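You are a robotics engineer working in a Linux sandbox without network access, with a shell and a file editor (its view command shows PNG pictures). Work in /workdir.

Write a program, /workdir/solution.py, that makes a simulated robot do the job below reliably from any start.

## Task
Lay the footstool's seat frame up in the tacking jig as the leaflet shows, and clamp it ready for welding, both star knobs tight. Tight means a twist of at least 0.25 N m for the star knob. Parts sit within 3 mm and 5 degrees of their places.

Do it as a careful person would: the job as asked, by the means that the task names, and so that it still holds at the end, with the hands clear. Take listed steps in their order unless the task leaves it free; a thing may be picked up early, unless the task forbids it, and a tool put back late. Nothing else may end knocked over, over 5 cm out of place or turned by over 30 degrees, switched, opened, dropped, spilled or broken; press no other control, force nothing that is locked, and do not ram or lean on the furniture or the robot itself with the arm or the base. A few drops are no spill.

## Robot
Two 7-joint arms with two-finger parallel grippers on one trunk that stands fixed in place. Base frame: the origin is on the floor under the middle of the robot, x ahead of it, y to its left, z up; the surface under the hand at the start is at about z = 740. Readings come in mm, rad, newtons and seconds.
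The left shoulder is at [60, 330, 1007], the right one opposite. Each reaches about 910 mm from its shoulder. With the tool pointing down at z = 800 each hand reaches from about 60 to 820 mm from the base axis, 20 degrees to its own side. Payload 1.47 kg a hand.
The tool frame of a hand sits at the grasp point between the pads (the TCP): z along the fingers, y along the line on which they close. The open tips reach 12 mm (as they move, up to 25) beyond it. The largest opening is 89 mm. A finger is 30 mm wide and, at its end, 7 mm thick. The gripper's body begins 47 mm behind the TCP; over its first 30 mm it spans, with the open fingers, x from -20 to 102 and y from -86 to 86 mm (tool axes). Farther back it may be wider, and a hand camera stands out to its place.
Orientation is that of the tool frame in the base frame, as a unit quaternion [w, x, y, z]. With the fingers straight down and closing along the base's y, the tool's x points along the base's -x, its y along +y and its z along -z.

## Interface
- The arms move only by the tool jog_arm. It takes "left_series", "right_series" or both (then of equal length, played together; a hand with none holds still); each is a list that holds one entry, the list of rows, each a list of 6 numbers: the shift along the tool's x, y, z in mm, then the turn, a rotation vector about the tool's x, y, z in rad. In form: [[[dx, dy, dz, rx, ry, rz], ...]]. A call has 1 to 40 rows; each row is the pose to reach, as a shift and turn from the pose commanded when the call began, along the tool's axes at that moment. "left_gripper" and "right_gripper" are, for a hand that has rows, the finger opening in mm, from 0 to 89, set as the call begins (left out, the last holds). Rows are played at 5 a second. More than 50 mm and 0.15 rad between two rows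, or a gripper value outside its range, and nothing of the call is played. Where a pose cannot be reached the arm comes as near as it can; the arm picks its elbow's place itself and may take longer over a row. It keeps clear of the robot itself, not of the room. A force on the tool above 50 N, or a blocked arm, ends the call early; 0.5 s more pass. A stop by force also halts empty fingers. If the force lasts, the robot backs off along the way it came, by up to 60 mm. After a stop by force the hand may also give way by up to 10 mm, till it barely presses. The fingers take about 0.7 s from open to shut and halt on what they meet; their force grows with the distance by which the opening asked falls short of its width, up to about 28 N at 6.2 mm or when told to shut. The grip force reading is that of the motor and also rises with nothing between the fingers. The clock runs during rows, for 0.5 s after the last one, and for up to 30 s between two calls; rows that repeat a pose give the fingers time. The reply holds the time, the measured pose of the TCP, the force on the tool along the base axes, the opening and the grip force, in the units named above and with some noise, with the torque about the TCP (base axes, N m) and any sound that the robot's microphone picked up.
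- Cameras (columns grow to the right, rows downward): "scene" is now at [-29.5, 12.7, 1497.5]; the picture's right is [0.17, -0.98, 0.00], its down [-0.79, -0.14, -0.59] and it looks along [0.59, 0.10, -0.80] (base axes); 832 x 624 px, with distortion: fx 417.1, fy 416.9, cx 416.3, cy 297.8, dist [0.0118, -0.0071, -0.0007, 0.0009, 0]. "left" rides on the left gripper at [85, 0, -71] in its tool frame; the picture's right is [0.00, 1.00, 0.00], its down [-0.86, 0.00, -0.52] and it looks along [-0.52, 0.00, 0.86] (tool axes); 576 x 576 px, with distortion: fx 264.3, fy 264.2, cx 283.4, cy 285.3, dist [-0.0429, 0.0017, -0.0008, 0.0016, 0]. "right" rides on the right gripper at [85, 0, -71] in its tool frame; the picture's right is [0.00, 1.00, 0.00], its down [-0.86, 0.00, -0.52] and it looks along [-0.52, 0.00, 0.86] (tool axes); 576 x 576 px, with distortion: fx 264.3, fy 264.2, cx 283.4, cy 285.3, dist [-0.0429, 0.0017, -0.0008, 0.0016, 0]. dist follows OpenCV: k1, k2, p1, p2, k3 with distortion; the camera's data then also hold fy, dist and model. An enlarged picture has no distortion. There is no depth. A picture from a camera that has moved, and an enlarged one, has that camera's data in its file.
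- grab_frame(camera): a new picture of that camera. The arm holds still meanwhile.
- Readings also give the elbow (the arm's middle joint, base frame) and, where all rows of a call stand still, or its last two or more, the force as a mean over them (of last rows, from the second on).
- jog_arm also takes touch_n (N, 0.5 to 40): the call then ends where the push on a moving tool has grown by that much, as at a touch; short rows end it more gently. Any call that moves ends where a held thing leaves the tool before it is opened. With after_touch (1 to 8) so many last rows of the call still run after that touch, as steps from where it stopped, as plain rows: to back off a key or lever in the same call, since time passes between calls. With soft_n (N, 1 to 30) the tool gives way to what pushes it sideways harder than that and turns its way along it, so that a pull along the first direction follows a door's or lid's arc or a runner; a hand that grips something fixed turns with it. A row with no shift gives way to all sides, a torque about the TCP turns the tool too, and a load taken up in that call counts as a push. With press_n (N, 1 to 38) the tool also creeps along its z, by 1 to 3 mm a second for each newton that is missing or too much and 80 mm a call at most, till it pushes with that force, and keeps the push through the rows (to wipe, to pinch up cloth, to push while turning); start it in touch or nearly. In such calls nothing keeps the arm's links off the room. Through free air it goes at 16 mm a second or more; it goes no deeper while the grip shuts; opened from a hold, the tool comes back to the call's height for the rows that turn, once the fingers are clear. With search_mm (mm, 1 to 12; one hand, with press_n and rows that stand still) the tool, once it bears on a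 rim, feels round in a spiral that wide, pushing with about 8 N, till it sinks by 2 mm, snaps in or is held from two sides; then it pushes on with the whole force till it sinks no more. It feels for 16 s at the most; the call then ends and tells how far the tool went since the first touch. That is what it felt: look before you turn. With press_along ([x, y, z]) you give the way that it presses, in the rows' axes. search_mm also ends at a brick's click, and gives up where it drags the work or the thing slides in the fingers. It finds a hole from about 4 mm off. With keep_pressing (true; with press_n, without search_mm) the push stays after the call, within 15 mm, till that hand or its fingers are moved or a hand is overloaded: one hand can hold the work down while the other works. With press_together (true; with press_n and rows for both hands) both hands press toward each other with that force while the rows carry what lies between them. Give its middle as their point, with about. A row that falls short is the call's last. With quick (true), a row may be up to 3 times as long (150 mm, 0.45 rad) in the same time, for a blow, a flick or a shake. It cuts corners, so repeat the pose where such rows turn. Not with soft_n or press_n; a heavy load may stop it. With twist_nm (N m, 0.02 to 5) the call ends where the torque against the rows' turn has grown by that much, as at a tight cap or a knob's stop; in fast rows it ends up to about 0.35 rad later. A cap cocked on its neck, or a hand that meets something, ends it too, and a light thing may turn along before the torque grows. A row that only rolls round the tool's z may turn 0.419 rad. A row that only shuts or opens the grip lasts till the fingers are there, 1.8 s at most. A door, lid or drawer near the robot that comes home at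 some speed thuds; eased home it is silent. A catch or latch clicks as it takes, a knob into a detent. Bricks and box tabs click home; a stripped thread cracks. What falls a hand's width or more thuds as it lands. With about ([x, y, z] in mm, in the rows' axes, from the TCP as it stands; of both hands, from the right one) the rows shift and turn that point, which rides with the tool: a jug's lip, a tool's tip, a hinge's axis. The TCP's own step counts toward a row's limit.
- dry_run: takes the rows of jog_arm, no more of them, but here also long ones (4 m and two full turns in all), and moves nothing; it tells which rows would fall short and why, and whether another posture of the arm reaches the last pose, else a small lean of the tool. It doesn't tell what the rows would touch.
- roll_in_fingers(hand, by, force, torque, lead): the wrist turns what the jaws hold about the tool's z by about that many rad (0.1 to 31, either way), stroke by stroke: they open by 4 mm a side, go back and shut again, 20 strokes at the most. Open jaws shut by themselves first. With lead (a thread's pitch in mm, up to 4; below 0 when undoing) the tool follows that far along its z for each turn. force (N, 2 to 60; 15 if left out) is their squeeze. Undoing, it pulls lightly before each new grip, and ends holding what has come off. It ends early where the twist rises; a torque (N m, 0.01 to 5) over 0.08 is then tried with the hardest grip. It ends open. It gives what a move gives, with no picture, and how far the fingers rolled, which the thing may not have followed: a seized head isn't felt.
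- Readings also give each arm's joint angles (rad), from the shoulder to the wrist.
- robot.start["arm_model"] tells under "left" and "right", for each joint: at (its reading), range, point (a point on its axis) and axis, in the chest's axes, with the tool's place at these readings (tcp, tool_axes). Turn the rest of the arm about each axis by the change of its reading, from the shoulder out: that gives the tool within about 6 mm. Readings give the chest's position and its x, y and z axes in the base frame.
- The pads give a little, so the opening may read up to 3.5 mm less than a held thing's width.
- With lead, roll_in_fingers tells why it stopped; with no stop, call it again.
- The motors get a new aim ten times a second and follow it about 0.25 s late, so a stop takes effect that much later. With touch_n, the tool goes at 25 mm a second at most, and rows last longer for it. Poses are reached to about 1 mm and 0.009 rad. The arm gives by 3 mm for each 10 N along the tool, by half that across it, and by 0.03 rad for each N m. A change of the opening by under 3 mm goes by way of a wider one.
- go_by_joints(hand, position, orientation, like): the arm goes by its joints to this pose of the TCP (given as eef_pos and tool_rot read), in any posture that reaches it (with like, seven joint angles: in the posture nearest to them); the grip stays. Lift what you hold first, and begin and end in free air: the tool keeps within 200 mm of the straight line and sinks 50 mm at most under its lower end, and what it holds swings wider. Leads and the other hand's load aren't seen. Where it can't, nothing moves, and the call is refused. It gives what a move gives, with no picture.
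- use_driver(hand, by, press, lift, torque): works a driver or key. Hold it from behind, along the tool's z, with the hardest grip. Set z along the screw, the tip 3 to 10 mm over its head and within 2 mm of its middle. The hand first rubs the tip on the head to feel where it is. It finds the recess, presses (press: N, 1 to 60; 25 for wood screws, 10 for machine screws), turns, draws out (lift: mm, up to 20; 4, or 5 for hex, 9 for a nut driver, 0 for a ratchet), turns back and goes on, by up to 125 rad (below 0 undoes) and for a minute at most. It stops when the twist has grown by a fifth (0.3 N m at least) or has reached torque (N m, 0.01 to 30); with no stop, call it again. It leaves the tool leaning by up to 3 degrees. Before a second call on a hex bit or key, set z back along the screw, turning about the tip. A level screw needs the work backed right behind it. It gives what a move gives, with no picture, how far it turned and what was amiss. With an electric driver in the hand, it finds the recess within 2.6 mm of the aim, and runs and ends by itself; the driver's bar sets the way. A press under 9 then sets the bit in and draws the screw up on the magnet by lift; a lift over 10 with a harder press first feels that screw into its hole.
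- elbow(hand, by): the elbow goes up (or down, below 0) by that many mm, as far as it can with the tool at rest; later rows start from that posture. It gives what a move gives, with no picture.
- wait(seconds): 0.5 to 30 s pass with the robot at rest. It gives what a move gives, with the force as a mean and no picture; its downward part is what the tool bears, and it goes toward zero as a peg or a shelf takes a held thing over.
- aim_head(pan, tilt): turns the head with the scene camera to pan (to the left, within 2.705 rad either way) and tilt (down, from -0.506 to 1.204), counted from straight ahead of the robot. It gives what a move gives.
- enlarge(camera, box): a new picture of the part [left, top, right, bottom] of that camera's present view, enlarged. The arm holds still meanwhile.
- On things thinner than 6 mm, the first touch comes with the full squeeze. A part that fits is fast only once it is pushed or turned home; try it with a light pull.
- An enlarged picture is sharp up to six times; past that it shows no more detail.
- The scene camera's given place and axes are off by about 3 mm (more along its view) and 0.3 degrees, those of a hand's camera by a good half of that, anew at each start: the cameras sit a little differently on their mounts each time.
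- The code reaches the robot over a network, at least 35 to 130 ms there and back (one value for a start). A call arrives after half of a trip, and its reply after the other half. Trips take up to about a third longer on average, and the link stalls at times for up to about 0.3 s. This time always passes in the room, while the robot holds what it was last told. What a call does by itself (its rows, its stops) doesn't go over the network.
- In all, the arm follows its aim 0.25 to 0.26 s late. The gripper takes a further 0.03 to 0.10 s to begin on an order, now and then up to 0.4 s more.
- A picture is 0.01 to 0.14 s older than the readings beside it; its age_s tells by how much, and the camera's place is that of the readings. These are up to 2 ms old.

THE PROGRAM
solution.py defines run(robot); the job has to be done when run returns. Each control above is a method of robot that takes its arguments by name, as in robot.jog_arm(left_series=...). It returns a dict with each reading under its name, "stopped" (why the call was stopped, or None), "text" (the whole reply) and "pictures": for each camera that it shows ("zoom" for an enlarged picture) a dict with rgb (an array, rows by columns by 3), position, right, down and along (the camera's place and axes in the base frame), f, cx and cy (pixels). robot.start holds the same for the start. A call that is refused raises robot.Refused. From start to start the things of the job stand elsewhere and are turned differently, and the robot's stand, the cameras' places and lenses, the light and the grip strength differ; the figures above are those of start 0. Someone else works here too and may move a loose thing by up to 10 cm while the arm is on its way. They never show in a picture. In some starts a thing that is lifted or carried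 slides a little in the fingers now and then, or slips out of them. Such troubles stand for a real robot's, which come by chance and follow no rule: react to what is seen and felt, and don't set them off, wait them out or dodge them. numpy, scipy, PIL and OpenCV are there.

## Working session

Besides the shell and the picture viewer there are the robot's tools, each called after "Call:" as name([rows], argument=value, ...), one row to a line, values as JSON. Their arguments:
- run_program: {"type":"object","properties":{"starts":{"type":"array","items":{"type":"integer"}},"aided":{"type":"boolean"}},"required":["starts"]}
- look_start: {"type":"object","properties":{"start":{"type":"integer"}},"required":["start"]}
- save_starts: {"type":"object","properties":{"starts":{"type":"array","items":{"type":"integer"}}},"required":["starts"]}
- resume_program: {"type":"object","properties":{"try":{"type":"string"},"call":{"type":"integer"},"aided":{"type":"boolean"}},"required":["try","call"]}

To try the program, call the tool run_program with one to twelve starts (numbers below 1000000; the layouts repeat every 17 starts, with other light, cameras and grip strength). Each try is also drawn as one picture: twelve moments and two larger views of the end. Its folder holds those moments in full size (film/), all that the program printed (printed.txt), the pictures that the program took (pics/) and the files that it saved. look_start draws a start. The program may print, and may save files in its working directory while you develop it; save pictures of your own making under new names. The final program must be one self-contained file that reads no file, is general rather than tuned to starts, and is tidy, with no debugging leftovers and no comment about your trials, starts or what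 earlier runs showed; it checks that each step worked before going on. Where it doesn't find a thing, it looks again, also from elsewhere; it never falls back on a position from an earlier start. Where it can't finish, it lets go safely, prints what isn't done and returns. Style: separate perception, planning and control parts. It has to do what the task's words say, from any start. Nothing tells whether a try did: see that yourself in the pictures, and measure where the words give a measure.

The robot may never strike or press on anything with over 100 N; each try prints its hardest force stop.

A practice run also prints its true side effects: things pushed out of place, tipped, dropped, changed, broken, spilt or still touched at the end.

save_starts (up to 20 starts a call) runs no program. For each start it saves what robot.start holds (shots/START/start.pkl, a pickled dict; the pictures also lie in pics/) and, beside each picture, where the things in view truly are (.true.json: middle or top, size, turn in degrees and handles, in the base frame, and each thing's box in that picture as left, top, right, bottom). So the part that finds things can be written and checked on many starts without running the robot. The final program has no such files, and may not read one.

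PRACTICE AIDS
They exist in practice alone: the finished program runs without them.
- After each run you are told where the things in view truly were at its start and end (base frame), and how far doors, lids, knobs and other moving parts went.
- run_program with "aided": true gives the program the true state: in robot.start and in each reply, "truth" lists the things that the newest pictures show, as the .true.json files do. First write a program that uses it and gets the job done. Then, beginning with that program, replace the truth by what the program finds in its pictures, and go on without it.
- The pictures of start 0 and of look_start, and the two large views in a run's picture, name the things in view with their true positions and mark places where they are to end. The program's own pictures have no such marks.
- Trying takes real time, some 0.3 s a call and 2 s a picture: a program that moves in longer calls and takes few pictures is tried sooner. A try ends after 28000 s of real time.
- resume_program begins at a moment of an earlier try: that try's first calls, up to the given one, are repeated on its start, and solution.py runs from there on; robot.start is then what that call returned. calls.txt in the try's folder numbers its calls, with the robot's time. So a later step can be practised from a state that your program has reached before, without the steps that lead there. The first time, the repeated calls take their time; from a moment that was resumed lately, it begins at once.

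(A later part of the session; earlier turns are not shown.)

```bash
cd /workdir; cat dev/src/50_plan.py
```

```text
# =============================================================================
# Planning: grasps, places and routes
# =============================================================================

HOVER = 60.0            # the hand comes down and goes up again this far, straight
RELEASE_GAP = 2.2       # how far each finger opens from a part that has been placed
MAX_LEAN = np.radians(72)
DETOUR_COST = 7.0       # above this cost of a move, a stopover with a new grasp is considered
HOPELESS_COST = 40.0
ELBOW_ROOM = 45.0       # parts farther apart than this are not in each other's way
CRUISE_LEVELS = PLATE_Z + np.array([45.0, 70.0, 110.0, 170.0])     # of the lowest thing carried
FINGER_MARGINS = ((1, 1.0, np.inf), (3, 1.0, 1.0), (7, 1.0, 0.3))    # (aside, below, cost if nearer)
HAND_MARGINS = ((10, 3.0, np.inf), (22, 10.0, 0.6))
CRUISE_MARGINS = ((3, 8.0, np.inf), (10, 20.0, 1.0), (22, 20.0, 0.3))


@dataclass
class Picks:
    """The grasps with which an arm can take a part."""
    tools: np.ndarray
    openings: np.ndarray    # of the jaws on the way there
    costs: np.ndarray
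    width: float            # of the part between the jaws


@dataclass
class Move:
    """One arm takes a part and sets it down again."""
    side: str
    part: Part
    pick: np.ndarray        # the tool's pose at the grasp
    opening: float
    width: float
    held: np.ndarray        # the part's pose in the tool's frame
    target: np.ndarray      # the part's pose as it is let go
    cost: float
    place: int = None       # the place in the jig, if that is where it goes

    @property
    def release(self):
        """The tool's pose as the part is let go."""
        return self.target @ inverse(self.held)


@dataclass
class Slide:
    """One arm presses its shut fingers on a rod and drags it to where it can be gripped."""
    side: str
    part: Part
    path: np.ndarray        # the tool's poses as it drags
    cost: float

    @property
    def pick(self):
        return self.path[0]

    @property
    def target(self):
        return self.path[-1] @ inverse(self.path[0]) @ self.part.pose


@functools.cache
def hand_points(*openings):
    """Points on the fingers at some openings, and sparser ones on the rest of the hand."""
    fingers = [finger_solids(opening) for opening in openings]
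    return (skin([solid for solids in fingers for solid in solids[:2] + solids[4:6]], 4.5),
            skin(HAND_SOLIDS + fingers[0][2:4] + fingers[0][6:], 14.0))


def nearness(terrain, points, margins):
    """The cost of how near sets of points come to the terrain."""
    cost = np.zeros(len(points))
    for aside, below, penalty in margins:
        live = np.isfinite(cost)
        cost[live] += np.where((points[live, :, 2] - terrain.at(points[live], aside)).min(1) < below,
                               penalty, 0)
    return cost


def crowding(side, tools, openings, terrain):
    """The cost of how near fingers, hand and forearm come to things; infinite if they would touch."""
    fingers, hand = hand_points(*openings)
    _, wrists, forearms = solve_arm(side, tools)
    arm = wrists[:, None] - forearms[:, None] * np.array([0, 70, 140, 210])[:, None]
    cost = nearness(terrain, arm, ((60, 65.0, np.inf), (60, 90.0, 0.6)))
    for points, margins in ((hand, HAND_MARGINS), (fingers, FINGER_MARGINS)):
        live = np.flatnonzero(np.isfinite(cost))
        for batch in np.array_split(live, len(live) // 100 + 1):
            cost[batch] += nearness(terrain, carry(tools[batch], points), margins)
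    return cost


def spacing(a, b):
    """The gap between two parts, seen from above."""
    one, other = (carry(part.pose, skin([part.kind.corners], 8.0))[:, :2] for part in (a, b))
    return np.linalg.norm(one[:, None] - other, axis=2).min()


def best_of(steps):
    return min(filter(None, steps), key=lambda step: step.cost, default=None)


def cheapest(costs, surcharge):
    """The index and size of the least cost plus surcharge; surcharges are slow, so they are put off."""
    order = np.argsort(costs)[:np.isfinite(costs).sum()]
    best = (None, np.inf)
    for start in range(0, len(order), 60):
        batch = order[start:start + 60]
        if costs[batch[0]] >= best[1]:
            break
        totals = costs[batch] + surcharge(batch)
        if totals.min() < best[1]:
            best = (batch[totals.argmin()], totals.min())
    return best


@functools.cache
def side_grasps(kind, attitude):
    """Ways to hold a part by its sides: tool poses in its resting frame, and their costs."""
    solid = carry(ATTITUDES[attitude], kind.pieces[0][0])
    low, high = solid.min(0), solid.max(0)
    tip = tip_reach(kind.width)
    pad = np.array([(x, 0, tip - z) for x in np.arange(-15.5, 16) for z in np.arange(0.5, 38)])
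    standing = not kind.is_rod and attitude != LYING
    lever = 75 if kind in (SHORT_TUBE, THIN_TUBE) else 45       # light rods may be held farther off centre
    found = []
    for tilt in np.radians(np.arange(-70, 71, 5 if attitude == LYING else 10)):
        tool = DOWNWARD @ turn(tilt * Y)
        points = carry(tool, pad)
        if standing:
            anchor = carry(tool, (0, 0, tip - 10))
            shifts = [(high[2] - depth) * Z - anchor for depth in (-2, 2, 6, 10, 14)]
        elif kind.is_rod:
            shifts = [(low[2] + rise - points[:, 2].min()) * Z for rise in (2.2, 5, 8.5, 12.2)]
        else:
            shifts = [(-depth - points[:, 2].min()) * Z for depth in (4.8, 7.5, 10, 14)
                      if depth < -low[2] - 2]
        for move in shifts:
            x, _, z = (points + move).T
            band = np.abs(x) < 1 if standing else z < high[2] if kind.is_rod else np.abs(z) < 1
            band &= (z < high[2] - 1) & (z > low[2]) & (pad[:, 2] < tip - 2)
            if not band.any():
                continue
            reach = [0] if standing else [0, 0.2, 0.4, 0.6, 0.75] if kind.is_rod else [0, 0.3, 0.6]
            for offset in np.unique(np.outer(reach, (-1, 1))) * (high[0] - low[0]) / 2:
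                along = 0 if standing else (low[0] + high[0]) / 2 + offset - x[band].mean()
                size = np.sum(band & (x + along > low[0]) & (x + along < high[0]))
                cost = ((140 if kind.is_rod else 20) / max(size, 1)) ** 2 + (offset / lever) ** 2
                body = carry(shift(move + along * X) @ tool, hand_points(kind.width)[1])
                in_the_way = kind.is_rod and (np.abs(body) < high + (10, 4, 4)).all(1).any()
                if size >= (65 if kind.is_rod else 16) and not in_the_way:
                    found.append((shift(move + along * X) @ tool, cost))
    tools, costs = map(np.array, zip(*found))
    if not standing:
        return np.vstack([tools, tools @ turn(np.pi * Z)]), np.tile(costs, 2)
    return (np.vstack([tools, turn(np.pi * Z) @ tools]), np.tile(costs, 2)) if kind is KNOB else (tools, costs)


@functools.cache
def end_grasps(kind):
    """Ways to hold a lying part by its ends: squarely, or with the pads' lower corners."""
    room = min(kind.width / 2 - 1.3, 11.0)      # for the pads, under its axis
    edge = PAD_HALF_WIDTH - room / np.sqrt(2)
    holds = [(0, aside, room - 0.9) for aside in (-edge, 0, edge)]
    holds += [(sign * tilt, -sign * edge, room / np.sqrt(2))
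              for sign in (-1, 1) for tilt in np.radians(np.arange(10, 61, 10))]
    tilts, asides, depths = np.array(holds).T
    anchors = np.c_[asides, 0 * asides, tip_reach(2 * kind.half[2]) - depths]
    tools = spin(Z, np.array([[-np.pi / 2], [np.pi / 2]])) @ DOWNWARD @ spin(Y, tilts) @ shift(-anchors)
    return tools.reshape(-1, 4, 4), np.tile(2 + np.abs(asides) / 20, 2)


def seatings(kind, goal):
    """The poses in which a part may be let go so that it ends at a goal, and their costs."""
    count = kind.repeats if kind.is_rod or Part(kind, goal).attitude == LYING else 24
    poses = goal @ spin(Z, np.arange(count) * 2 * np.pi / count)
    if kind.reversible and not kind.is_rod:
        poses = np.vstack([poses, poses @ turn(np.pi * Y)])
    if kind is not LONG_TUBE:
        return poses, np.zeros(len(poses))
    # A long tube may be set down on one edge, from which it drops flat: that reaches farther.
    rolls = np.radians([0, -3, 3, -6, 6, -9, 9, -12, 12])
    edges = shift(np.c_[0 * rolls, -np.sign(rolls) * 9, np.full(len(rolls), -10)])
    rolled = poses[:, None] @ edges @ spin(X, rolls) @ inverse(edges)
    return rolled.reshape(-1, 4, 4), np.tile((rolls / 0.09) ** 2, count)


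def slidings(part):
    """How a rod moves under a fingertip, and where that may press: it shifts, or swings about one end."""
    shares = np.linspace(0, 1, 6)
    for offset in np.vstack([circle(distance, count=8) for distance in (18, 45, 80)]):
        yield shift(np.outer(shares, offset)), [part.middle]
    for sign, angle in itertools.product((-1, 1), np.radians([-9, 9, -17, 17, -30, 30])):
        end = sign * part.kind.half[0] * part.pose[:3, 0]
        yield (shift(part.middle + end) @ spin(Z, shares * angle) @ shift(-part.middle - end),
               [part.middle - lever * end for lever in (0.65, 0.3, 0.0)])


def plan_route(side, start, end, opening, cargo, terrain):
    """Stations for a way from one tool pose to another: up, across and down; or None.

    cargo holds points on what is carried, in the tool's frame.
    """
    body = np.vstack([hand_points(opening)[0][::5], hand_points(opening)[1][::3], cargo])

    def ways_out(tool, level):
        lift = max(0.0, level - carry(tool, body)[:, 2].min()) * Z
        inward = unit((SHOULDERS[side] - tool[:3, 3]) * (1, 1, 0))
        ways = [[shift(lift) @ tool]]
        hub = shift((*(SHOULDERS[side] - 420 * inward)[:2], level + 130)) @ DOWNWARD
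        outward = heading(-inward)
        hub = hub @ turn(-(outward + np.clip(wrap(lean_and_yaw(side, tool)[1] - outward), -2, 2)) * Z)
        for aside in [shift(lift + pull * inward) @ tool for pull in (80, 160, -80)]:
            ways += [[ways[0][0], aside], [aside], [ways[0][0], aside, hub]]
        ways.append([ways[0][0], hub])
        return [(way, cost) for way in ways if np.isfinite(cost := leg_cost(tool, *way, lift=True))]

    def leg_cost(*stations, lift=False):
        path = np.vstack([glide(side, a, b, 20.0) for a, b in zip(stations, stations[1:])])
        cost = 0.05 + 0.02 * strain(side, path)
        across = np.linalg.norm((path - stations[0])[:, :2, 3], axis=1) > 1 if lift else cost > 0
        if np.isfinite(cost).all() and across.any():
            cost[across] += 0.3 * crowding(side, path[across], (opening,), terrain) \
                + 0.3 * nearness(terrain, carry(path[across], body), CRUISE_MARGINS)
        return cost.sum() + 0.2 * len(stations)

    best = (np.inf, None)
    for level in CRUISE_LEVELS:
        pairs = itertools.product(ways_out(start, level), ways_out(end, level))
        for (out, out_cost), (back, back_cost) in sorted(pairs, key=lambda pair: pair[0][1] + pair[1][1]):
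            least = out_cost + back_cost + 0.0025 * np.linalg.norm((out[-1] - back[-1])[:3, 3]) + 0.4
            if least < best[0] and (cost := out_cost + back_cost + leg_cost(out[-1], back[-1])) < best[0]:
                best = (cost, out + back[::-1] + [end])
    return best[1]


class Planner:
    """Chooses the next step toward having all parts of one kind in their places."""

    def __init__(self, jig, ground, parts, failures=()):
        self.jig, self.ground, self.parts = jig, ground, parts
        self.failures = failures        # tool poses with which a step went wrong
        self._terrains, self._picks = {}, {}

    def around(self, part):
        """The terrain with all parts but one."""
        if part not in self._terrains:
            self._terrains[part] = self.ground.with_parts(
                [other for other in self.parts if other is not part])
        return self._terrains[part]

    def suppose(self, part, pose):
        """The part as it would be at another pose."""
        moved = Part(part.kind, pose)
        self._terrains[moved] = self.around(part)
        return moved

    def effort(self, side, tools):
        """The cost of holding the tool at some poses, and above them."""
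        flat = tools.reshape(-1, 4, 4)
        lean = angle_between(flat[:, :3, 2], -Z)
        cost = np.where(lean < MAX_LEAN, 1.2 * lean ** 2, np.inf)
        for lift in (0, HOVER):
            live = np.isfinite(cost)
            cost[live] += strain(side, shift(lift * Z) @ flat[live])
        for failure in self.failures:
            cost += 1.5 * (np.abs(flat - failure) < (0.25, 0.25, 0.25, 15)).all((1, 2))
        return cost.reshape(tools.shape[:-2])

    # ---- single steps

    def picks(self, side, part, endwise=False):
        if (side, part, endwise) not in self._picks:
            self._picks[side, part, endwise] = self.plan_picks(side, part, endwise)
        return self._picks[side, part, endwise]

    def plan_picks(self, side, part, endwise):
        """Each grasp that an arm can reach, from the direction that suits it best."""
        kind = part.kind
        tools, costs = end_grasps(kind) if endwise else side_grasps(kind, part.attitude)
        width = 2 * kind.half[2] if endwise else kind.width
        count = 1 if kind.is_rod or part.attitude == LYING else kind.repeats
        tools = part.resting_frame @ spin(Z, np.arange(count) * 2 * np.pi / count) @ tools[:, None]
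        costs = costs[:, None] + self.effort(side, tools)
        choices, live = np.round(width + np.array([10, 5])), np.isfinite(costs)
        totals = np.full((2, *costs.shape), np.inf)
        for total, opening, extra in zip(totals, choices, (0.0, 0.6)):
            total[live] = costs[live] + extra + crowding(side, tools[live], (opening, width), self.around(part))
        yaw = totals.min(0).argmin(1)
        rows = np.flatnonzero(np.isfinite(totals.min((0, 2))))
        totals = totals[:, rows, yaw[rows]]
        return Picks(tools[rows, yaw[rows]], choices[totals.argmin(0)], totals.min(0), width)

    def move(self, part, goal, place=None, endwise=False):
        """The best move of a part to a goal by either arm; or None."""
        return best_of(self.plan_move(side, part, self.picks(side, part, endwise), goal, place)
                       for side in SIDES)

    def plan_move(self, side, part, picks, goal, place):
        if not len(picks.tools):
            return None
        held = inverse(picks.tools) @ part.pose
        targets, target_costs = seatings(part.kind, goal)
        releases = targets @ inverse(held)[:, None]
        costs = picks.costs[:, None] + target_costs + self.effort(side, releases)
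        if part.kind is KNOB and place is not None:
            costs[angle_between(releases[..., :3, 2], -Z) > 0.03] = np.inf
        openings = (picks.width + 2 * RELEASE_GAP, picks.width)
        index, cost = cheapest(costs.ravel(), lambda batch: crowding(
            side, releases.reshape(-1, 4, 4)[batch], openings, self.around(part)))
        if index is None:
            return None
        row, column = divmod(index, len(targets))
        return Move(side, part, picks.tools[row], float(picks.openings[row]), picks.width,
                    held[row], targets[column], cost, place)

    def plan_slide(self, side, part, motions, spot):
        """How an arm can best drag a rod through some motions with its fingertips over a spot; or None."""
        tilts = np.radians([0, -15, 15, -30, 30, -43, 43, -54, 54, -62, 62])
        edges = np.outer(np.sign(tilts) * PAD_HALF_WIDTH, -X) + tip_reach(0.0) * Z
        tools = shift(spot + part.kind.half[2] * Z) @ spin(Z, np.arange(12) * np.pi / 6)[:, None] \
            @ DOWNWARD @ spin(Y, tilts) @ shift(-edges)
        paths = motions @ tools.reshape(-1, 1, 4, 4)
        costs = self.effort(side, paths[:, [0, -1]]).mean(1)
        index, cost = cheapest(costs, lambda batch: crowding(
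            side, paths[batch][:, [0, 3, -1]].reshape(-1, 4, 4), (0.0,), self.around(part)
        ).reshape(len(batch), -1).max(1))
        return None if index is None else Slide(side, part, paths[index], cost / 2 + 1)

    # ---- ways round

    def clear_spots(self, part, attitudes, count):
        """Poses on the board with room all round, in some attitudes."""
        kind, terrain = part.kind, self.around(part)
        depth = -carry(attitudes[0], kind.corners)[:, 2].min()
        spots = carry(self.jig, Grid((-170, -380), (100, 380), 20.0).points(0.0)).reshape(-1, 3)
        spots[:, 2] = BOARD_Z + depth
        poses = (shift(spots)[:, None] @ attitudes).reshape(-1, 4, 4)
        points = carry(poses, skin([kind.corners], 8.0))
        clear = (terrain.at(points, 10).max(1) < BOARD_Z + 2) & (terrain.at(points).min(1) > BOARD_Z - 2)
        poses, tightness = poses[clear], (terrain.at(points[clear], 22) > BOARD_Z + 2).mean(1)
        remoteness = np.linalg.norm(poses[:, :3, 3] - self.jig[:3, 3], axis=1) / 2000
        chosen = []
        for pose in poses[np.argsort(tightness + remoteness)]:
            if len(chosen) < count and all(np.abs((pose - other)[:3] * (70, 0, 70, 0.5)).max() > 45
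                                           for other in chosen):
                chosen.append(pose)
        return chosen

    def stopovers(self, part, free):
        """Moves that set a part down for a new grasp; a pin stands only in a hole."""
        kind, moves = part.kind, []
        if kind is PIN:
            moves += [self.move(part, self.jig @ kind.places[place], place) for place in free]
        elif part.attitude != INVERTED:
            attitudes = spin(Z, np.arange(0, np.pi, np.pi / 4) if kind.is_rod else np.zeros(1))
            moves += [self.move(part, pose) for pose in self.clear_spots(part, attitudes, 16)]
        if part.attitude != UPRIGHT:
            attitudes = spin(Z, np.pi + np.array([0, -0.8, 0.8, -1.6, 1.6])) @ ATTITUDES[LYING]
            moves += [self.move(part, pose, endwise=endwise) for pose in self.clear_spots(part, attitudes, 25)
                      for endwise in (False, True)[:1 + (part.attitude == LYING)]]
        if part.attitude == INVERTED:
            moves += [self.move(part, pose) for pose in self.clear_spots(part, ATTITUDES[INVERTED][None], 6)]
        return sorted(filter(None, moves), key=lambda move: move.cost)

    def slides(self, part):
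        """Ways to drag a level rod over clear ground."""
        if not part.kind.is_rod or abs(part.pose[2, 0]) > 0.02:
            return []
        terrain, floor = self.around(part), part.middle[2] - part.kind.half[2]
        points = carry(part.pose, skin([part.kind.corners], 8.0))
        found = []
        for motions, spots in slidings(part):
            swept = carry(motions[1:], points)
            footing = terrain.at(carry(motions[-1] @ part.pose, circle(13) * (3, 1, 1))).min()
            if (terrain.at(swept).max() < floor + 2 and terrain.at(swept[-1], 3).max() < floor + 2
                    and footing > floor - 2):
                ways = (best_of(self.plan_slide(side, part, motions, spot) for side in SIDES) for spot in spots)
                found.append(next(filter(None, ways), None))
        return list(filter(None, found))

    def onward_cost(self, part, place):
        """What it would still cost to bring a part to its place; a guess, if that takes several moves."""
        if part.kind is KNOB and part.attitude == LYING:
            if move := self.move(part, shift((*part.middle[:2], BOARD_Z + KNOB.half[2]))):
                return move.cost + 3
        elif part.attitude != INVERTED and (move := self.move(part, self.jig @ part.kind.places[place], place)):
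            return move.cost
        wrists = carry(part.resting_frame, [(-200, 0, 150), (200, 0, 150)])      # of a hand that leans far
        remoteness = min(np.linalg.norm(wrists - shoulder, axis=1).min() for shoulder in SHOULDERS.values())
        return DETOUR_COST + 3 + min(self.picks(side, part).costs.min(initial=HOPELESS_COST + remoteness / 4)
                                     for side in SIDES)

    def by_stopover(self, part, place, free):
        best = None
        for move in self.stopovers(part, [other for other in free if other != place]):
            if best is None or move.cost < best.cost - 1:
                cost = move.cost + self.onward_cost(self.suppose(part, move.target), place)
                best = best_of([best, replace(move, cost=cost)])
        return best

    def by_slides(self, part, place):
        """The first of up to four slides after which a rod can be gripped; or None."""
        best, beam = None, [(None, part, 0.0)]
        for _ in range(4):
            ways = []
            for first, start, spent in beam:
                for slide in self.slides(start):
                    moved = self.suppose(part, slide.target)
                    total = spent + slide.cost + self.onward_cost(moved, place)
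                    ways.append((replace(first or slide, cost=total), moved, spent + slide.cost))
            ways.sort(key=lambda way: -way[0].cost)
            by_yaw = {round(heading(way[1].pose[:3, 0]) / 0.1): way for way in ways}
            beam = sorted(by_yaw.values(), key=lambda way: way[0].cost)[:4]
            best = best_of([best, *(way[0] for way in beam)])
            if best and best.cost < DETOUR_COST + 1:
                break
        return best

    def is_open(self, part):
        """Whether a hand can get at a part."""
        return any(len(self.picks(side, part, endwise).tools) for side in SIDES
                   for endwise in (False, True)[:1 + (part.attitude == LYING)])

    def make_room(self, part):
        """A step that takes a loose neighbour out of the way of a part; or None."""
        def opens(removed, added=()):
            rest = [other for other in self.parts if other not in removed]
            return Planner(self.jig, self.ground, [*rest, *added]).is_open(part)

        near = [other for other in self.parts
                if other is not part and other.place is None and spacing(part, other) < ELBOW_ROOM]
        if self.is_open(part) or not opens(near):
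            return None
        for other in sorted(near, key=lambda other: (not opens([other]), spacing(part, other))):
            for step in sorted(self.stopovers(other, []) + self.slides(other), key=lambda step: step.cost):
                moved = Part(other.kind, step.target)
                if spacing(part, moved) > ELBOW_ROOM or opens([other], [moved]):
                    return step
        return None

    def detour(self, part, place, free):
        """The first step of a way that takes a part to a place in several; or None."""
        best = self.by_stopover(part, place, free)
        if not (best and best.cost < DETOUR_COST):
            best = best_of([best, self.by_slides(part, place)])
        return best if best and best.cost < HOPELESS_COST else self.make_room(part)

    def next_move(self, kind):
        """The next step for a loose part of some kind; or None."""
        loose = [part for part in self.parts if part.kind is kind and part.place is None]
        taken = [part.place for part in self.parts if part.kind is kind]
        free = [place for place in range(len(kind.places)) if place not in taken]
        if not loose:
            return None
        moves = [[self.move(part, self.jig @ kind.places[place], place) for place in free] for part in loose]
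        costs = np.array([[min(move.cost, DETOUR_COST) if move else DETOUR_COST + 1 for move in row]
                          for row in moves])
        pairs = sorted(zip(*linear_sum_assignment(costs ** 2)), key=lambda pair: costs[pair])
        hard = [pair for pair in pairs if costs[pair] >= DETOUR_COST]
        # Pins stop over in holes, so the hard ones go while holes are free; else they go last.
        for row, column in hard + pairs[:len(pairs) - len(hard)] if kind is PIN else pairs:
            move = moves[row][column]
            if costs[row, column] >= DETOUR_COST:
                move = best_of([move, self.detour(loose[row], free[column], free)])
            if move:
                return move
        return best_of(sum(moves, []))
```

```bash
cd /workdir; cat dev/src/00_head.py dev/src/10_models.py dev/src/25_terrain.py
```

```text
"""Lay the footstool's seat frame up in the tacking jig and clamp it.

The leaflet's order is kept: stop pins, long tubes, short tubes, thin tubes,
leg sockets, clamp bars, star knobs.  The file has five parts: models (shapes
of the parts, the jig and the robot), perception, planning, control and the job.
Lengths are in mm, angles in rad; a pose is a 4 x 4 matrix in the base frame.
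"""
import contextlib
import copy
import functools
import itertools
from dataclasses import dataclass, replace

import cv2
import numpy as np
from scipy.optimize import least_squares, linear_sum_assignment
from scipy.spatial import ConvexHull
from scipy.spatial.transform import Rotation

# =============================================================================
# Geometry
# =============================================================================

X, Y, Z = np.eye(3)


def unit(v):
    return v / np.maximum(np.linalg.norm(v, axis=-1, keepdims=True), 1e-9)


def wrap(angle):
    return (angle + np.pi) % (2 * np.pi) - np.pi


def shift(vector):
    """The pose (or stack of poses) that shifts by a vector."""
    vector = np.asarray(vector, float)
    pose = np.tile(np.eye(4), vector.shape[:-1] + (1, 1))
    pose[..., :3, 3] = vector
    return pose


def turn(vector):
    """The pose (or stack of poses) that turns by a rotation vector."""
    vector = np.asarray(vector, float)
    pose = np.tile(np.eye(4), vector.shape[:-1] + (1, 1))
    matrices = Rotation.from_rotvec(vector.reshape(-1, 3)).as_matrix()
    pose[..., :3, :3] = matrices.reshape(vector.shape[:-1] + (3, 3))
    return pose


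def spin(axis, angles):
    """Turns about one axis by one angle or by many."""
    return turn(np.multiply.outer(angles, axis))


def inverse(pose):
    return np.linalg.inv(pose)


def carry(pose, points):
    """Points given in the frame of a pose (or of each of a stack), in the outer frame."""
    moved = np.asarray(points, float) @ np.swapaxes(pose[..., :3, :3], -1, -2)
    return moved + (pose[..., None, :3, 3] if pose.ndim > 2 else pose[:3, 3])


def rotation_vector(pose):
    return Rotation.from_matrix(pose[..., :3, :3]).as_rotvec()


def heading(vector):
    return np.arctan2(vector[..., 1], vector[..., 0])


def angle_between(a, b):
    return np.arccos(np.clip(np.sum(unit(a) * unit(b), axis=-1), -1, 1))


def box_corners(low, high):
    return np.array(list(itertools.product(*zip(low, high))), float)


def circle(radius, z=0.0, count=24):
    angles = np.linspace(0, 2 * np.pi, count, endpoint=False)
    return np.c_[radius * np.cos(angles), radius * np.sin(angles), np.full(count, z)]


def lathe(*profile, count=24):
    """The corners of a solid of revolution, from (radius, height) pairs."""
    return np.vstack([circle(radius, z, count) for radius, z in profile])


def skin(solids, spacing):
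    """Points spread over the faces of convex solids."""
    points = list(solids)
    for corners in solids:
        for triangle in corners[ConvexHull(corners).simplices]:
            count = int(np.linalg.norm(triangle - np.roll(triangle, 1, 0), axis=1).max() * 2 / spacing) + 1
            a, b = np.triu_indices(count + 1)
            points.append(np.c_[a, b - a, count - b] @ triangle / count)
    points = np.vstack(points)
    return points[np.unique(np.round(points / spacing), axis=0, return_index=True)[1]]


def mirrored(x, y):
    return [(sx * x, sy * y) for sx in (-1, 1) for sy in (-1, 1)]


# =============================================================================
# Models
# =============================================================================
# The jig's frame lies in the middle of the plate's top, with y along its long side.

BENCH_Z = 740.0
BOARD_Z = 750.0
PLATE_Z = 766.0
PLATE = np.array([115.0, 160.0, 16.0])      # half depth, half length, thickness
HOLES = np.array([(x, y, 0.0) for x, y in mirrored(97.5, 110)])
RING_RADIUS = 9.4
PEGS = mirrored(57, 107)
STUDS = [(0, -78), (0, 78)]
STUD_TOP = 46.0
STOP_HEIGHT = 10.0
STOPS = [(sorted((sx * x0, sx * x1)), sorted((sy * y0, sy * y1)))
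         for x0, x1, y0, y1 in [(44, 60, 8, 16), (44, 60, 29, 37), (44, 60, 53, 61),
                                (57.5, 69.5, 62, 86), (68, 92, 140.5, 152.5),
                                (26, 44, 140.5, 152.5), (26, 40, 109, 119.5)]
         for sx, sy in mirrored(1, 1)]

# Solids are convex, and given by their corners.  The plate and a pin rack sit on one board.
PLATE_SOLID = box_corners(-PLATE, PLATE * (1, 1, 0))
STOP_SOLIDS = [box_corners((xs[0], ys[0], 0), (xs[1], ys[1], STOP_HEIGHT)) for xs, ys in STOPS]
BOARD_SOLID = box_corners((-200, -430, -26), (130, 430, -16))
RACK_SOLID = box_corners((-174, 371, -16), (4, 399, -4))
JIG_SOLIDS = [BOARD_SOLID, RACK_SOLID, PLATE_SOLID, *STOP_SOLIDS,
              *[lathe((10.4, 0), (10.4, 12), (7.5, 17)) + (x, y, 0) for x, y in PEGS],
              *[lathe((4, 0), (4, STUD_TOP), count=12) + (x, y, 0) for x, y in STUDS]]

UPRIGHT, LYING, INVERTED = "upright", "lying", "inverted"
ATTITUDES = {UPRIGHT: np.eye(4), LYING: turn(np.pi / 2 * Y), INVERTED: turn(np.pi * X)}


@dataclass(frozen=True, eq=False)
class Kind:
    """A kind of part.  Its frame lies in its middle, z up as it sits in the jig, x along a rod."""
    name: str
    pieces: list        # (solid, colour); the first piece is the one to grip
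    width: float        # across the jaws
    places: list        # its poses in the jig's frame
    repeats: int        # how often its shape repeats round z
    attitudes: tuple    # how it can come to rest
    reversible: bool    # whether it may go in upside down
    face: tuple = None  # (solid, colour) to look for, where the sides mirror what is round them

    @property
    def is_rod(self):
        return self.repeats == 2

    @property
    def looks(self):
        return [self.face] if self.face else self.pieces

    @property
    def corners(self):
        return np.vstack([solid for solid, _ in self.pieces])

    @property
    def half(self):
        return self.corners.max(0)


def rod(name, size, chamfer, colour, places, yaw=0.0, face=None):
    halves = np.array(size) / 2 - chamfer * np.array([Y, Z])
    solid = np.unique(np.vstack([box_corners(-half, half) for half in halves]), axis=0)
    return Kind(name, [(solid, colour)], size[1],
                [shift(place) @ turn(yaw * Z) for place in places], 2, (UPRIGHT,), True, face)


def star(*profile):
    """A five-lobed solid of revolution, with a flank toward +x."""
    corners = lathe(*profile, count=40)
    corners[:, :2] -= 1.5 * np.cos(5 * heading(corners))[:, None] * unit(corners[:, :2])
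    return corners


PIN = Kind("stop pin", [(lathe((7, -14), (7, 18.5), (4.75, 22)), "blue"),
                        (lathe((2.5, -22), (4, -19.5), (4, -14), count=16), "chrome")],
           14.0, [shift(hole + 14 * Z) for hole in HOLES], 24, (UPRIGHT, LYING), False)
LONG_TUBE = rod("long tube", (280, 20, 20), 1.4, "dark", [(-80, 0, 10), (80, 0, 10)], np.pi / 2)
SHORT_TUBE = rod("short tube", (139, 20, 20), 1.4, "dark", [(0, -130, 10), (0, 130, 10)])
THIN_TUBE = rod("thin tube", (139, 15, 15), 1.2, "steel", [(0, y, 7.5) for y in (-45, 0, 45)],
                face=(box_corners((-69.5, -6.7, 6.9), (69.5, 6.7, 7.1)), "steel"))
SOCKET = Kind("leg socket", [(lathe((12.5, -21), (12.5, 21)), "dark")],
              25.0, [shift((x, y, 21)) for x, y in mirrored(56.5, 106.5)], 24, (UPRIGHT, LYING), True)
BAR = rod("clamp bar", (184, 20, 12), 0.0, "red", [(x, y, 26) for x, y in STUDS])
KNOB = Kind("star knob", [(star((16.5, -3), (18.5, -1), (18.5, 13), (16.5, 15)), "dark"),
                          (lathe((8.75, -15), (8.75, -3)), "brass")],
            37.8, [shift((x, y, 47)) for x, y in STUDS], 5, (UPRIGHT, LYING, INVERTED), False)
LEAFLET_ORDER = (PIN, LONG_TUBE, SHORT_TUBE, THIN_TUBE, SOCKET, BAR, KNOB)
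THREAD_PITCH = 1.25


@dataclass(eq=False)
class Part:
    kind: Kind
    pose: np.ndarray
    match: float = 0.0      # how well the pictures bore it out, from 0 to 1
    place: int = None       # which of its kind's places it sits in

    @property
    def middle(self):
        return self.pose[:3, 3]

    @property
    def solids(self):
        return [carry(self.pose, solid) for solid, _ in self.kind.pieces]

    @property
    def attitude(self):
        if abs(self.pose[2, 2]) < 0.7:
            return LYING
        return UPRIGHT if self.pose[2, 2] > 0 or self.kind.reversible else INVERTED

    @property
    def resting_frame(self):
        """A frame in its middle with z upward, and with x along it if it lies."""
        if self.attitude != LYING:
            return self.pose if self.pose[2, 2] > 0 else self.pose @ ATTITUDES[INVERTED]
        axis = self.pose[:3, 2]
        return shift(self.middle) @ turn(heading(axis) * Z) @ turn(-np.arcsin(axis[2]) * Y)


# The robot.  A tool pose with no lean and no yaw has its camera toward +x.
SIDES = {"left": 1, "right": -1}
SHOULDERS = {side: np.array([60.0, 330.0 * sign, 1007.0]) for side, sign in SIDES.items()}
DOWNWARD = np.diag([1.0, -1.0, -1.0, 1.0])
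HAND_CAMERA = shift((85, 0, -71)) @ turn(-0.5434 * Y) @ turn(np.pi / 2 * Z)
MAX_OPENING = 89.0
PAD_HALF_WIDTH = 16.0


def tip_reach(opening):
    """How far the fingertips stand beyond the TCP; they swing on links."""
    return -28.4 + np.sqrt(53.6 ** 2 - (opening / 2 - 9.5) ** 2)


def finger_solids(opening):
    """Pad, bracket and links of both fingers as convex solids in the tool frame."""
    inner, tip = opening / 2, tip_reach(opening)

    def slab(half_width, *outline):
        return np.array([(x, inner + y, tip + z) for x in (-half_width, half_width)
                         for y, z in outline], float)

    finger = [slab(PAD_HALF_WIDTH, (0, 0), (6.5, 0), (6.5, -41), (0, -41)),
              slab(8.5, (6, -6), (12.5, -7), (12.5, -45), (6, -45)),
              slab(14, (2, -40), (15, -40), (15, -72), (2, -72)),
              slab(9, (12, -44), (28, -56), (49, -68), (44, -85), (12, -72))]
    return finger + [solid * (1, -1, 1) for solid in finger]


HAND_SOLIDS = [
    np.vstack([box_corners((-21, -53, -46), (32, 53, -46)),
               box_corners((-38, -53, -150), (38, 53, -150))]),     # body
    lathe((55, -150), (55, -290), count=12),                        # flange and wrist
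    box_corners((-58, -30, -122), (-30, 30, -82)),                  # box on its back
    np.array([(x, y, z) for y in (-14, 14)
              for x, z in ((73, -78), (95, -65), (111, -86), (87, -101))], float),   # camera
    np.array([(x, y, z) for y in (-7, 7)
              for x, z in ((30, -135), (30, -120), (85, -88), (85, -102))], float)]  # its stalk



# =============================================================================
# Perception: the lie of the land
# =============================================================================

class Terrain:
    """A map of heights over the bench in 1 mm cells; all below a height counts as solid."""

    def __init__(self, grid, heights):
        self.grid, self.heights = grid, heights
        self._widened = {0: heights}

    def with_solids(self, solids):
        heights = self.heights.copy()
        for corners in solids:
            cells = self.grid.cells(corners)
            low = np.clip(cells.min(0).astype(int) - 1, 0, None)
            window = heights[low[0]:max(int(cells[:, 0].max()) + 2, 0),
                             low[1]:max(int(cells[:, 1].max()) + 2, 0)]
            if window.size:
                patch = Grid(self.grid.place(low), self.grid.place(low + window.shape - 1), self.grid.step)
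                np.maximum(window, patch.footprint(corners) * np.float32(corners[:, 2].max()), out=window)
        return Terrain(self.grid, heights)

    def with_parts(self, parts):
        return self.with_solids([solid for part in parts for solid in part.solids])

    def at(self, points, margin=0):
        """The greatest height within a margin of each point."""
        if margin not in self._widened:
            coarse = 1 if margin < 8 else 3
            pooled = cv2.dilate(self.heights, np.ones((coarse, coarse), np.uint8))
            pooled = grow(pooled[coarse // 2::coarse, coarse // 2::coarse], margin / coarse)
            self._widened[margin] = np.pad(pooled.repeat(coarse, 0).repeat(coarse, 1), (0, 3), "edge")
        cells = np.clip(self.grid.cells(points) + 0.5, 0, np.subtract(self.grid.shape, 1)).astype(np.int32)
        return self._widened[margin][cells[..., 0], cells[..., 1]]

    def hides(self, points, eye):
        """Which points cannot be seen from an eye."""
        steps = np.array([4, 7, 11, 16, 22, 29, 37, 46, 56, 67, 79, 92])[:, None]
        rays = points[:, None] + unit(eye - points)[:, None] * steps
        return (rays[..., 2] < self.at(rays) - 0.5).any(1)


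def trimmed(clutter):
    """Clutter as small as it may well be, since its outlines overstate it."""
    return np.maximum(cv2.erode(clutter, disc(4)) - 45, np.minimum(cv2.erode(clutter, disc(4)), BENCH_Z + 40))


def work_area(jig, step):
    return Grid(jig[:3, 3] - (360, 660, 0), jig[:3, 3] + (400, 660, 0), step)


def find_bench(views, jig):
    """The bench's top as a thin solid: the rectangle round the green that all views agree on."""
    grid = work_area(jig, 2.0)
    green = (colour_slice(views, grid, BENCH_Z, "green") > 0.5).astype(np.uint8)
    green = cv2.morphologyEx(green, cv2.MORPH_OPEN, disc(3)) | grid.footprint(carry(jig, BOARD_SOLID))
    labels = cv2.connectedComponents(grow(green, 4))[1]
    green &= labels == labels[tuple(grid.cells(jig[:3, 3]).astype(int))]
    corners = cv2.boxPoints(cv2.minAreaRect(grid.place(np.argwhere(green)).astype(np.float32)))
    return np.c_[corners, np.full(4, BENCH_Z)]


def strange_pixels(view, jig, bench, parts):
    """Masks of what a view shows that is neither bench, board nor floor, and of where it can tell."""
    board, *fixtures = (carry(jig, solid) for solid in JIG_SOLIDS)
    plain = (view.likeness("green") > 0.4) \
        | (view.likeness("wood") > 0.4) & (view.silhouette([board], 2) > 0) \
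        | (view.likeness("white") < 0.5) & (view.silhouette([bench - (bench - bench.mean(0)) / 80]) == 0)
    known = view.silhouette(fixtures + [solid for part in parts for solid in part.solids],
                            2.5 * view.pixels_per_mm(jig[:3, 3]))
    telling = view.free * (1 - known)
    strange = cv2.morphologyEx((~plain).astype(np.uint8), cv2.MORPH_CLOSE, disc(2))
    return strange * telling, telling


def find_clutter(views, jig, bench, parts):
    """The heights of all else that stands on the bench, carved out of the room by the views."""
    grid = work_area(jig, 4.0)
    masks = [strange_pixels(view, jig, bench, parts) for view in views]
    heights, stands = np.zeros(grid.shape, np.float32), np.zeros(grid.shape, np.uint8)
    for z in BENCH_Z + np.arange(16, 180, 12):
        strange, telling = (sum(view.level(mask[index], grid, z) for view, mask in zip(views, masks))
                            for index in (0, 1))
        filled = ((strange >= 0.8 * telling) & (strange >= 2)).astype(np.uint8)
        filled = cv2.morphologyEx(filled, cv2.MORPH_OPEN, disc(1))
        filled = cv2.morphologyEx(filled, cv2.MORPH_CLOSE, disc(4))
        heights[filled > 0] = z + 10
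        stands |= filled * (z < BENCH_Z + 45)
    heights[heights > BENCH_Z + 175] = BENCH_Z + 400
    heights = grow(heights * stands * grid.footprint(bench), 1)
    fine = work_area(jig, 1.0)
    return cv2.resize(heights, None, fx=4, fy=4, interpolation=cv2.INTER_NEAREST)[
        2:fine.shape[0] + 2, 2:fine.shape[1] + 2]
```

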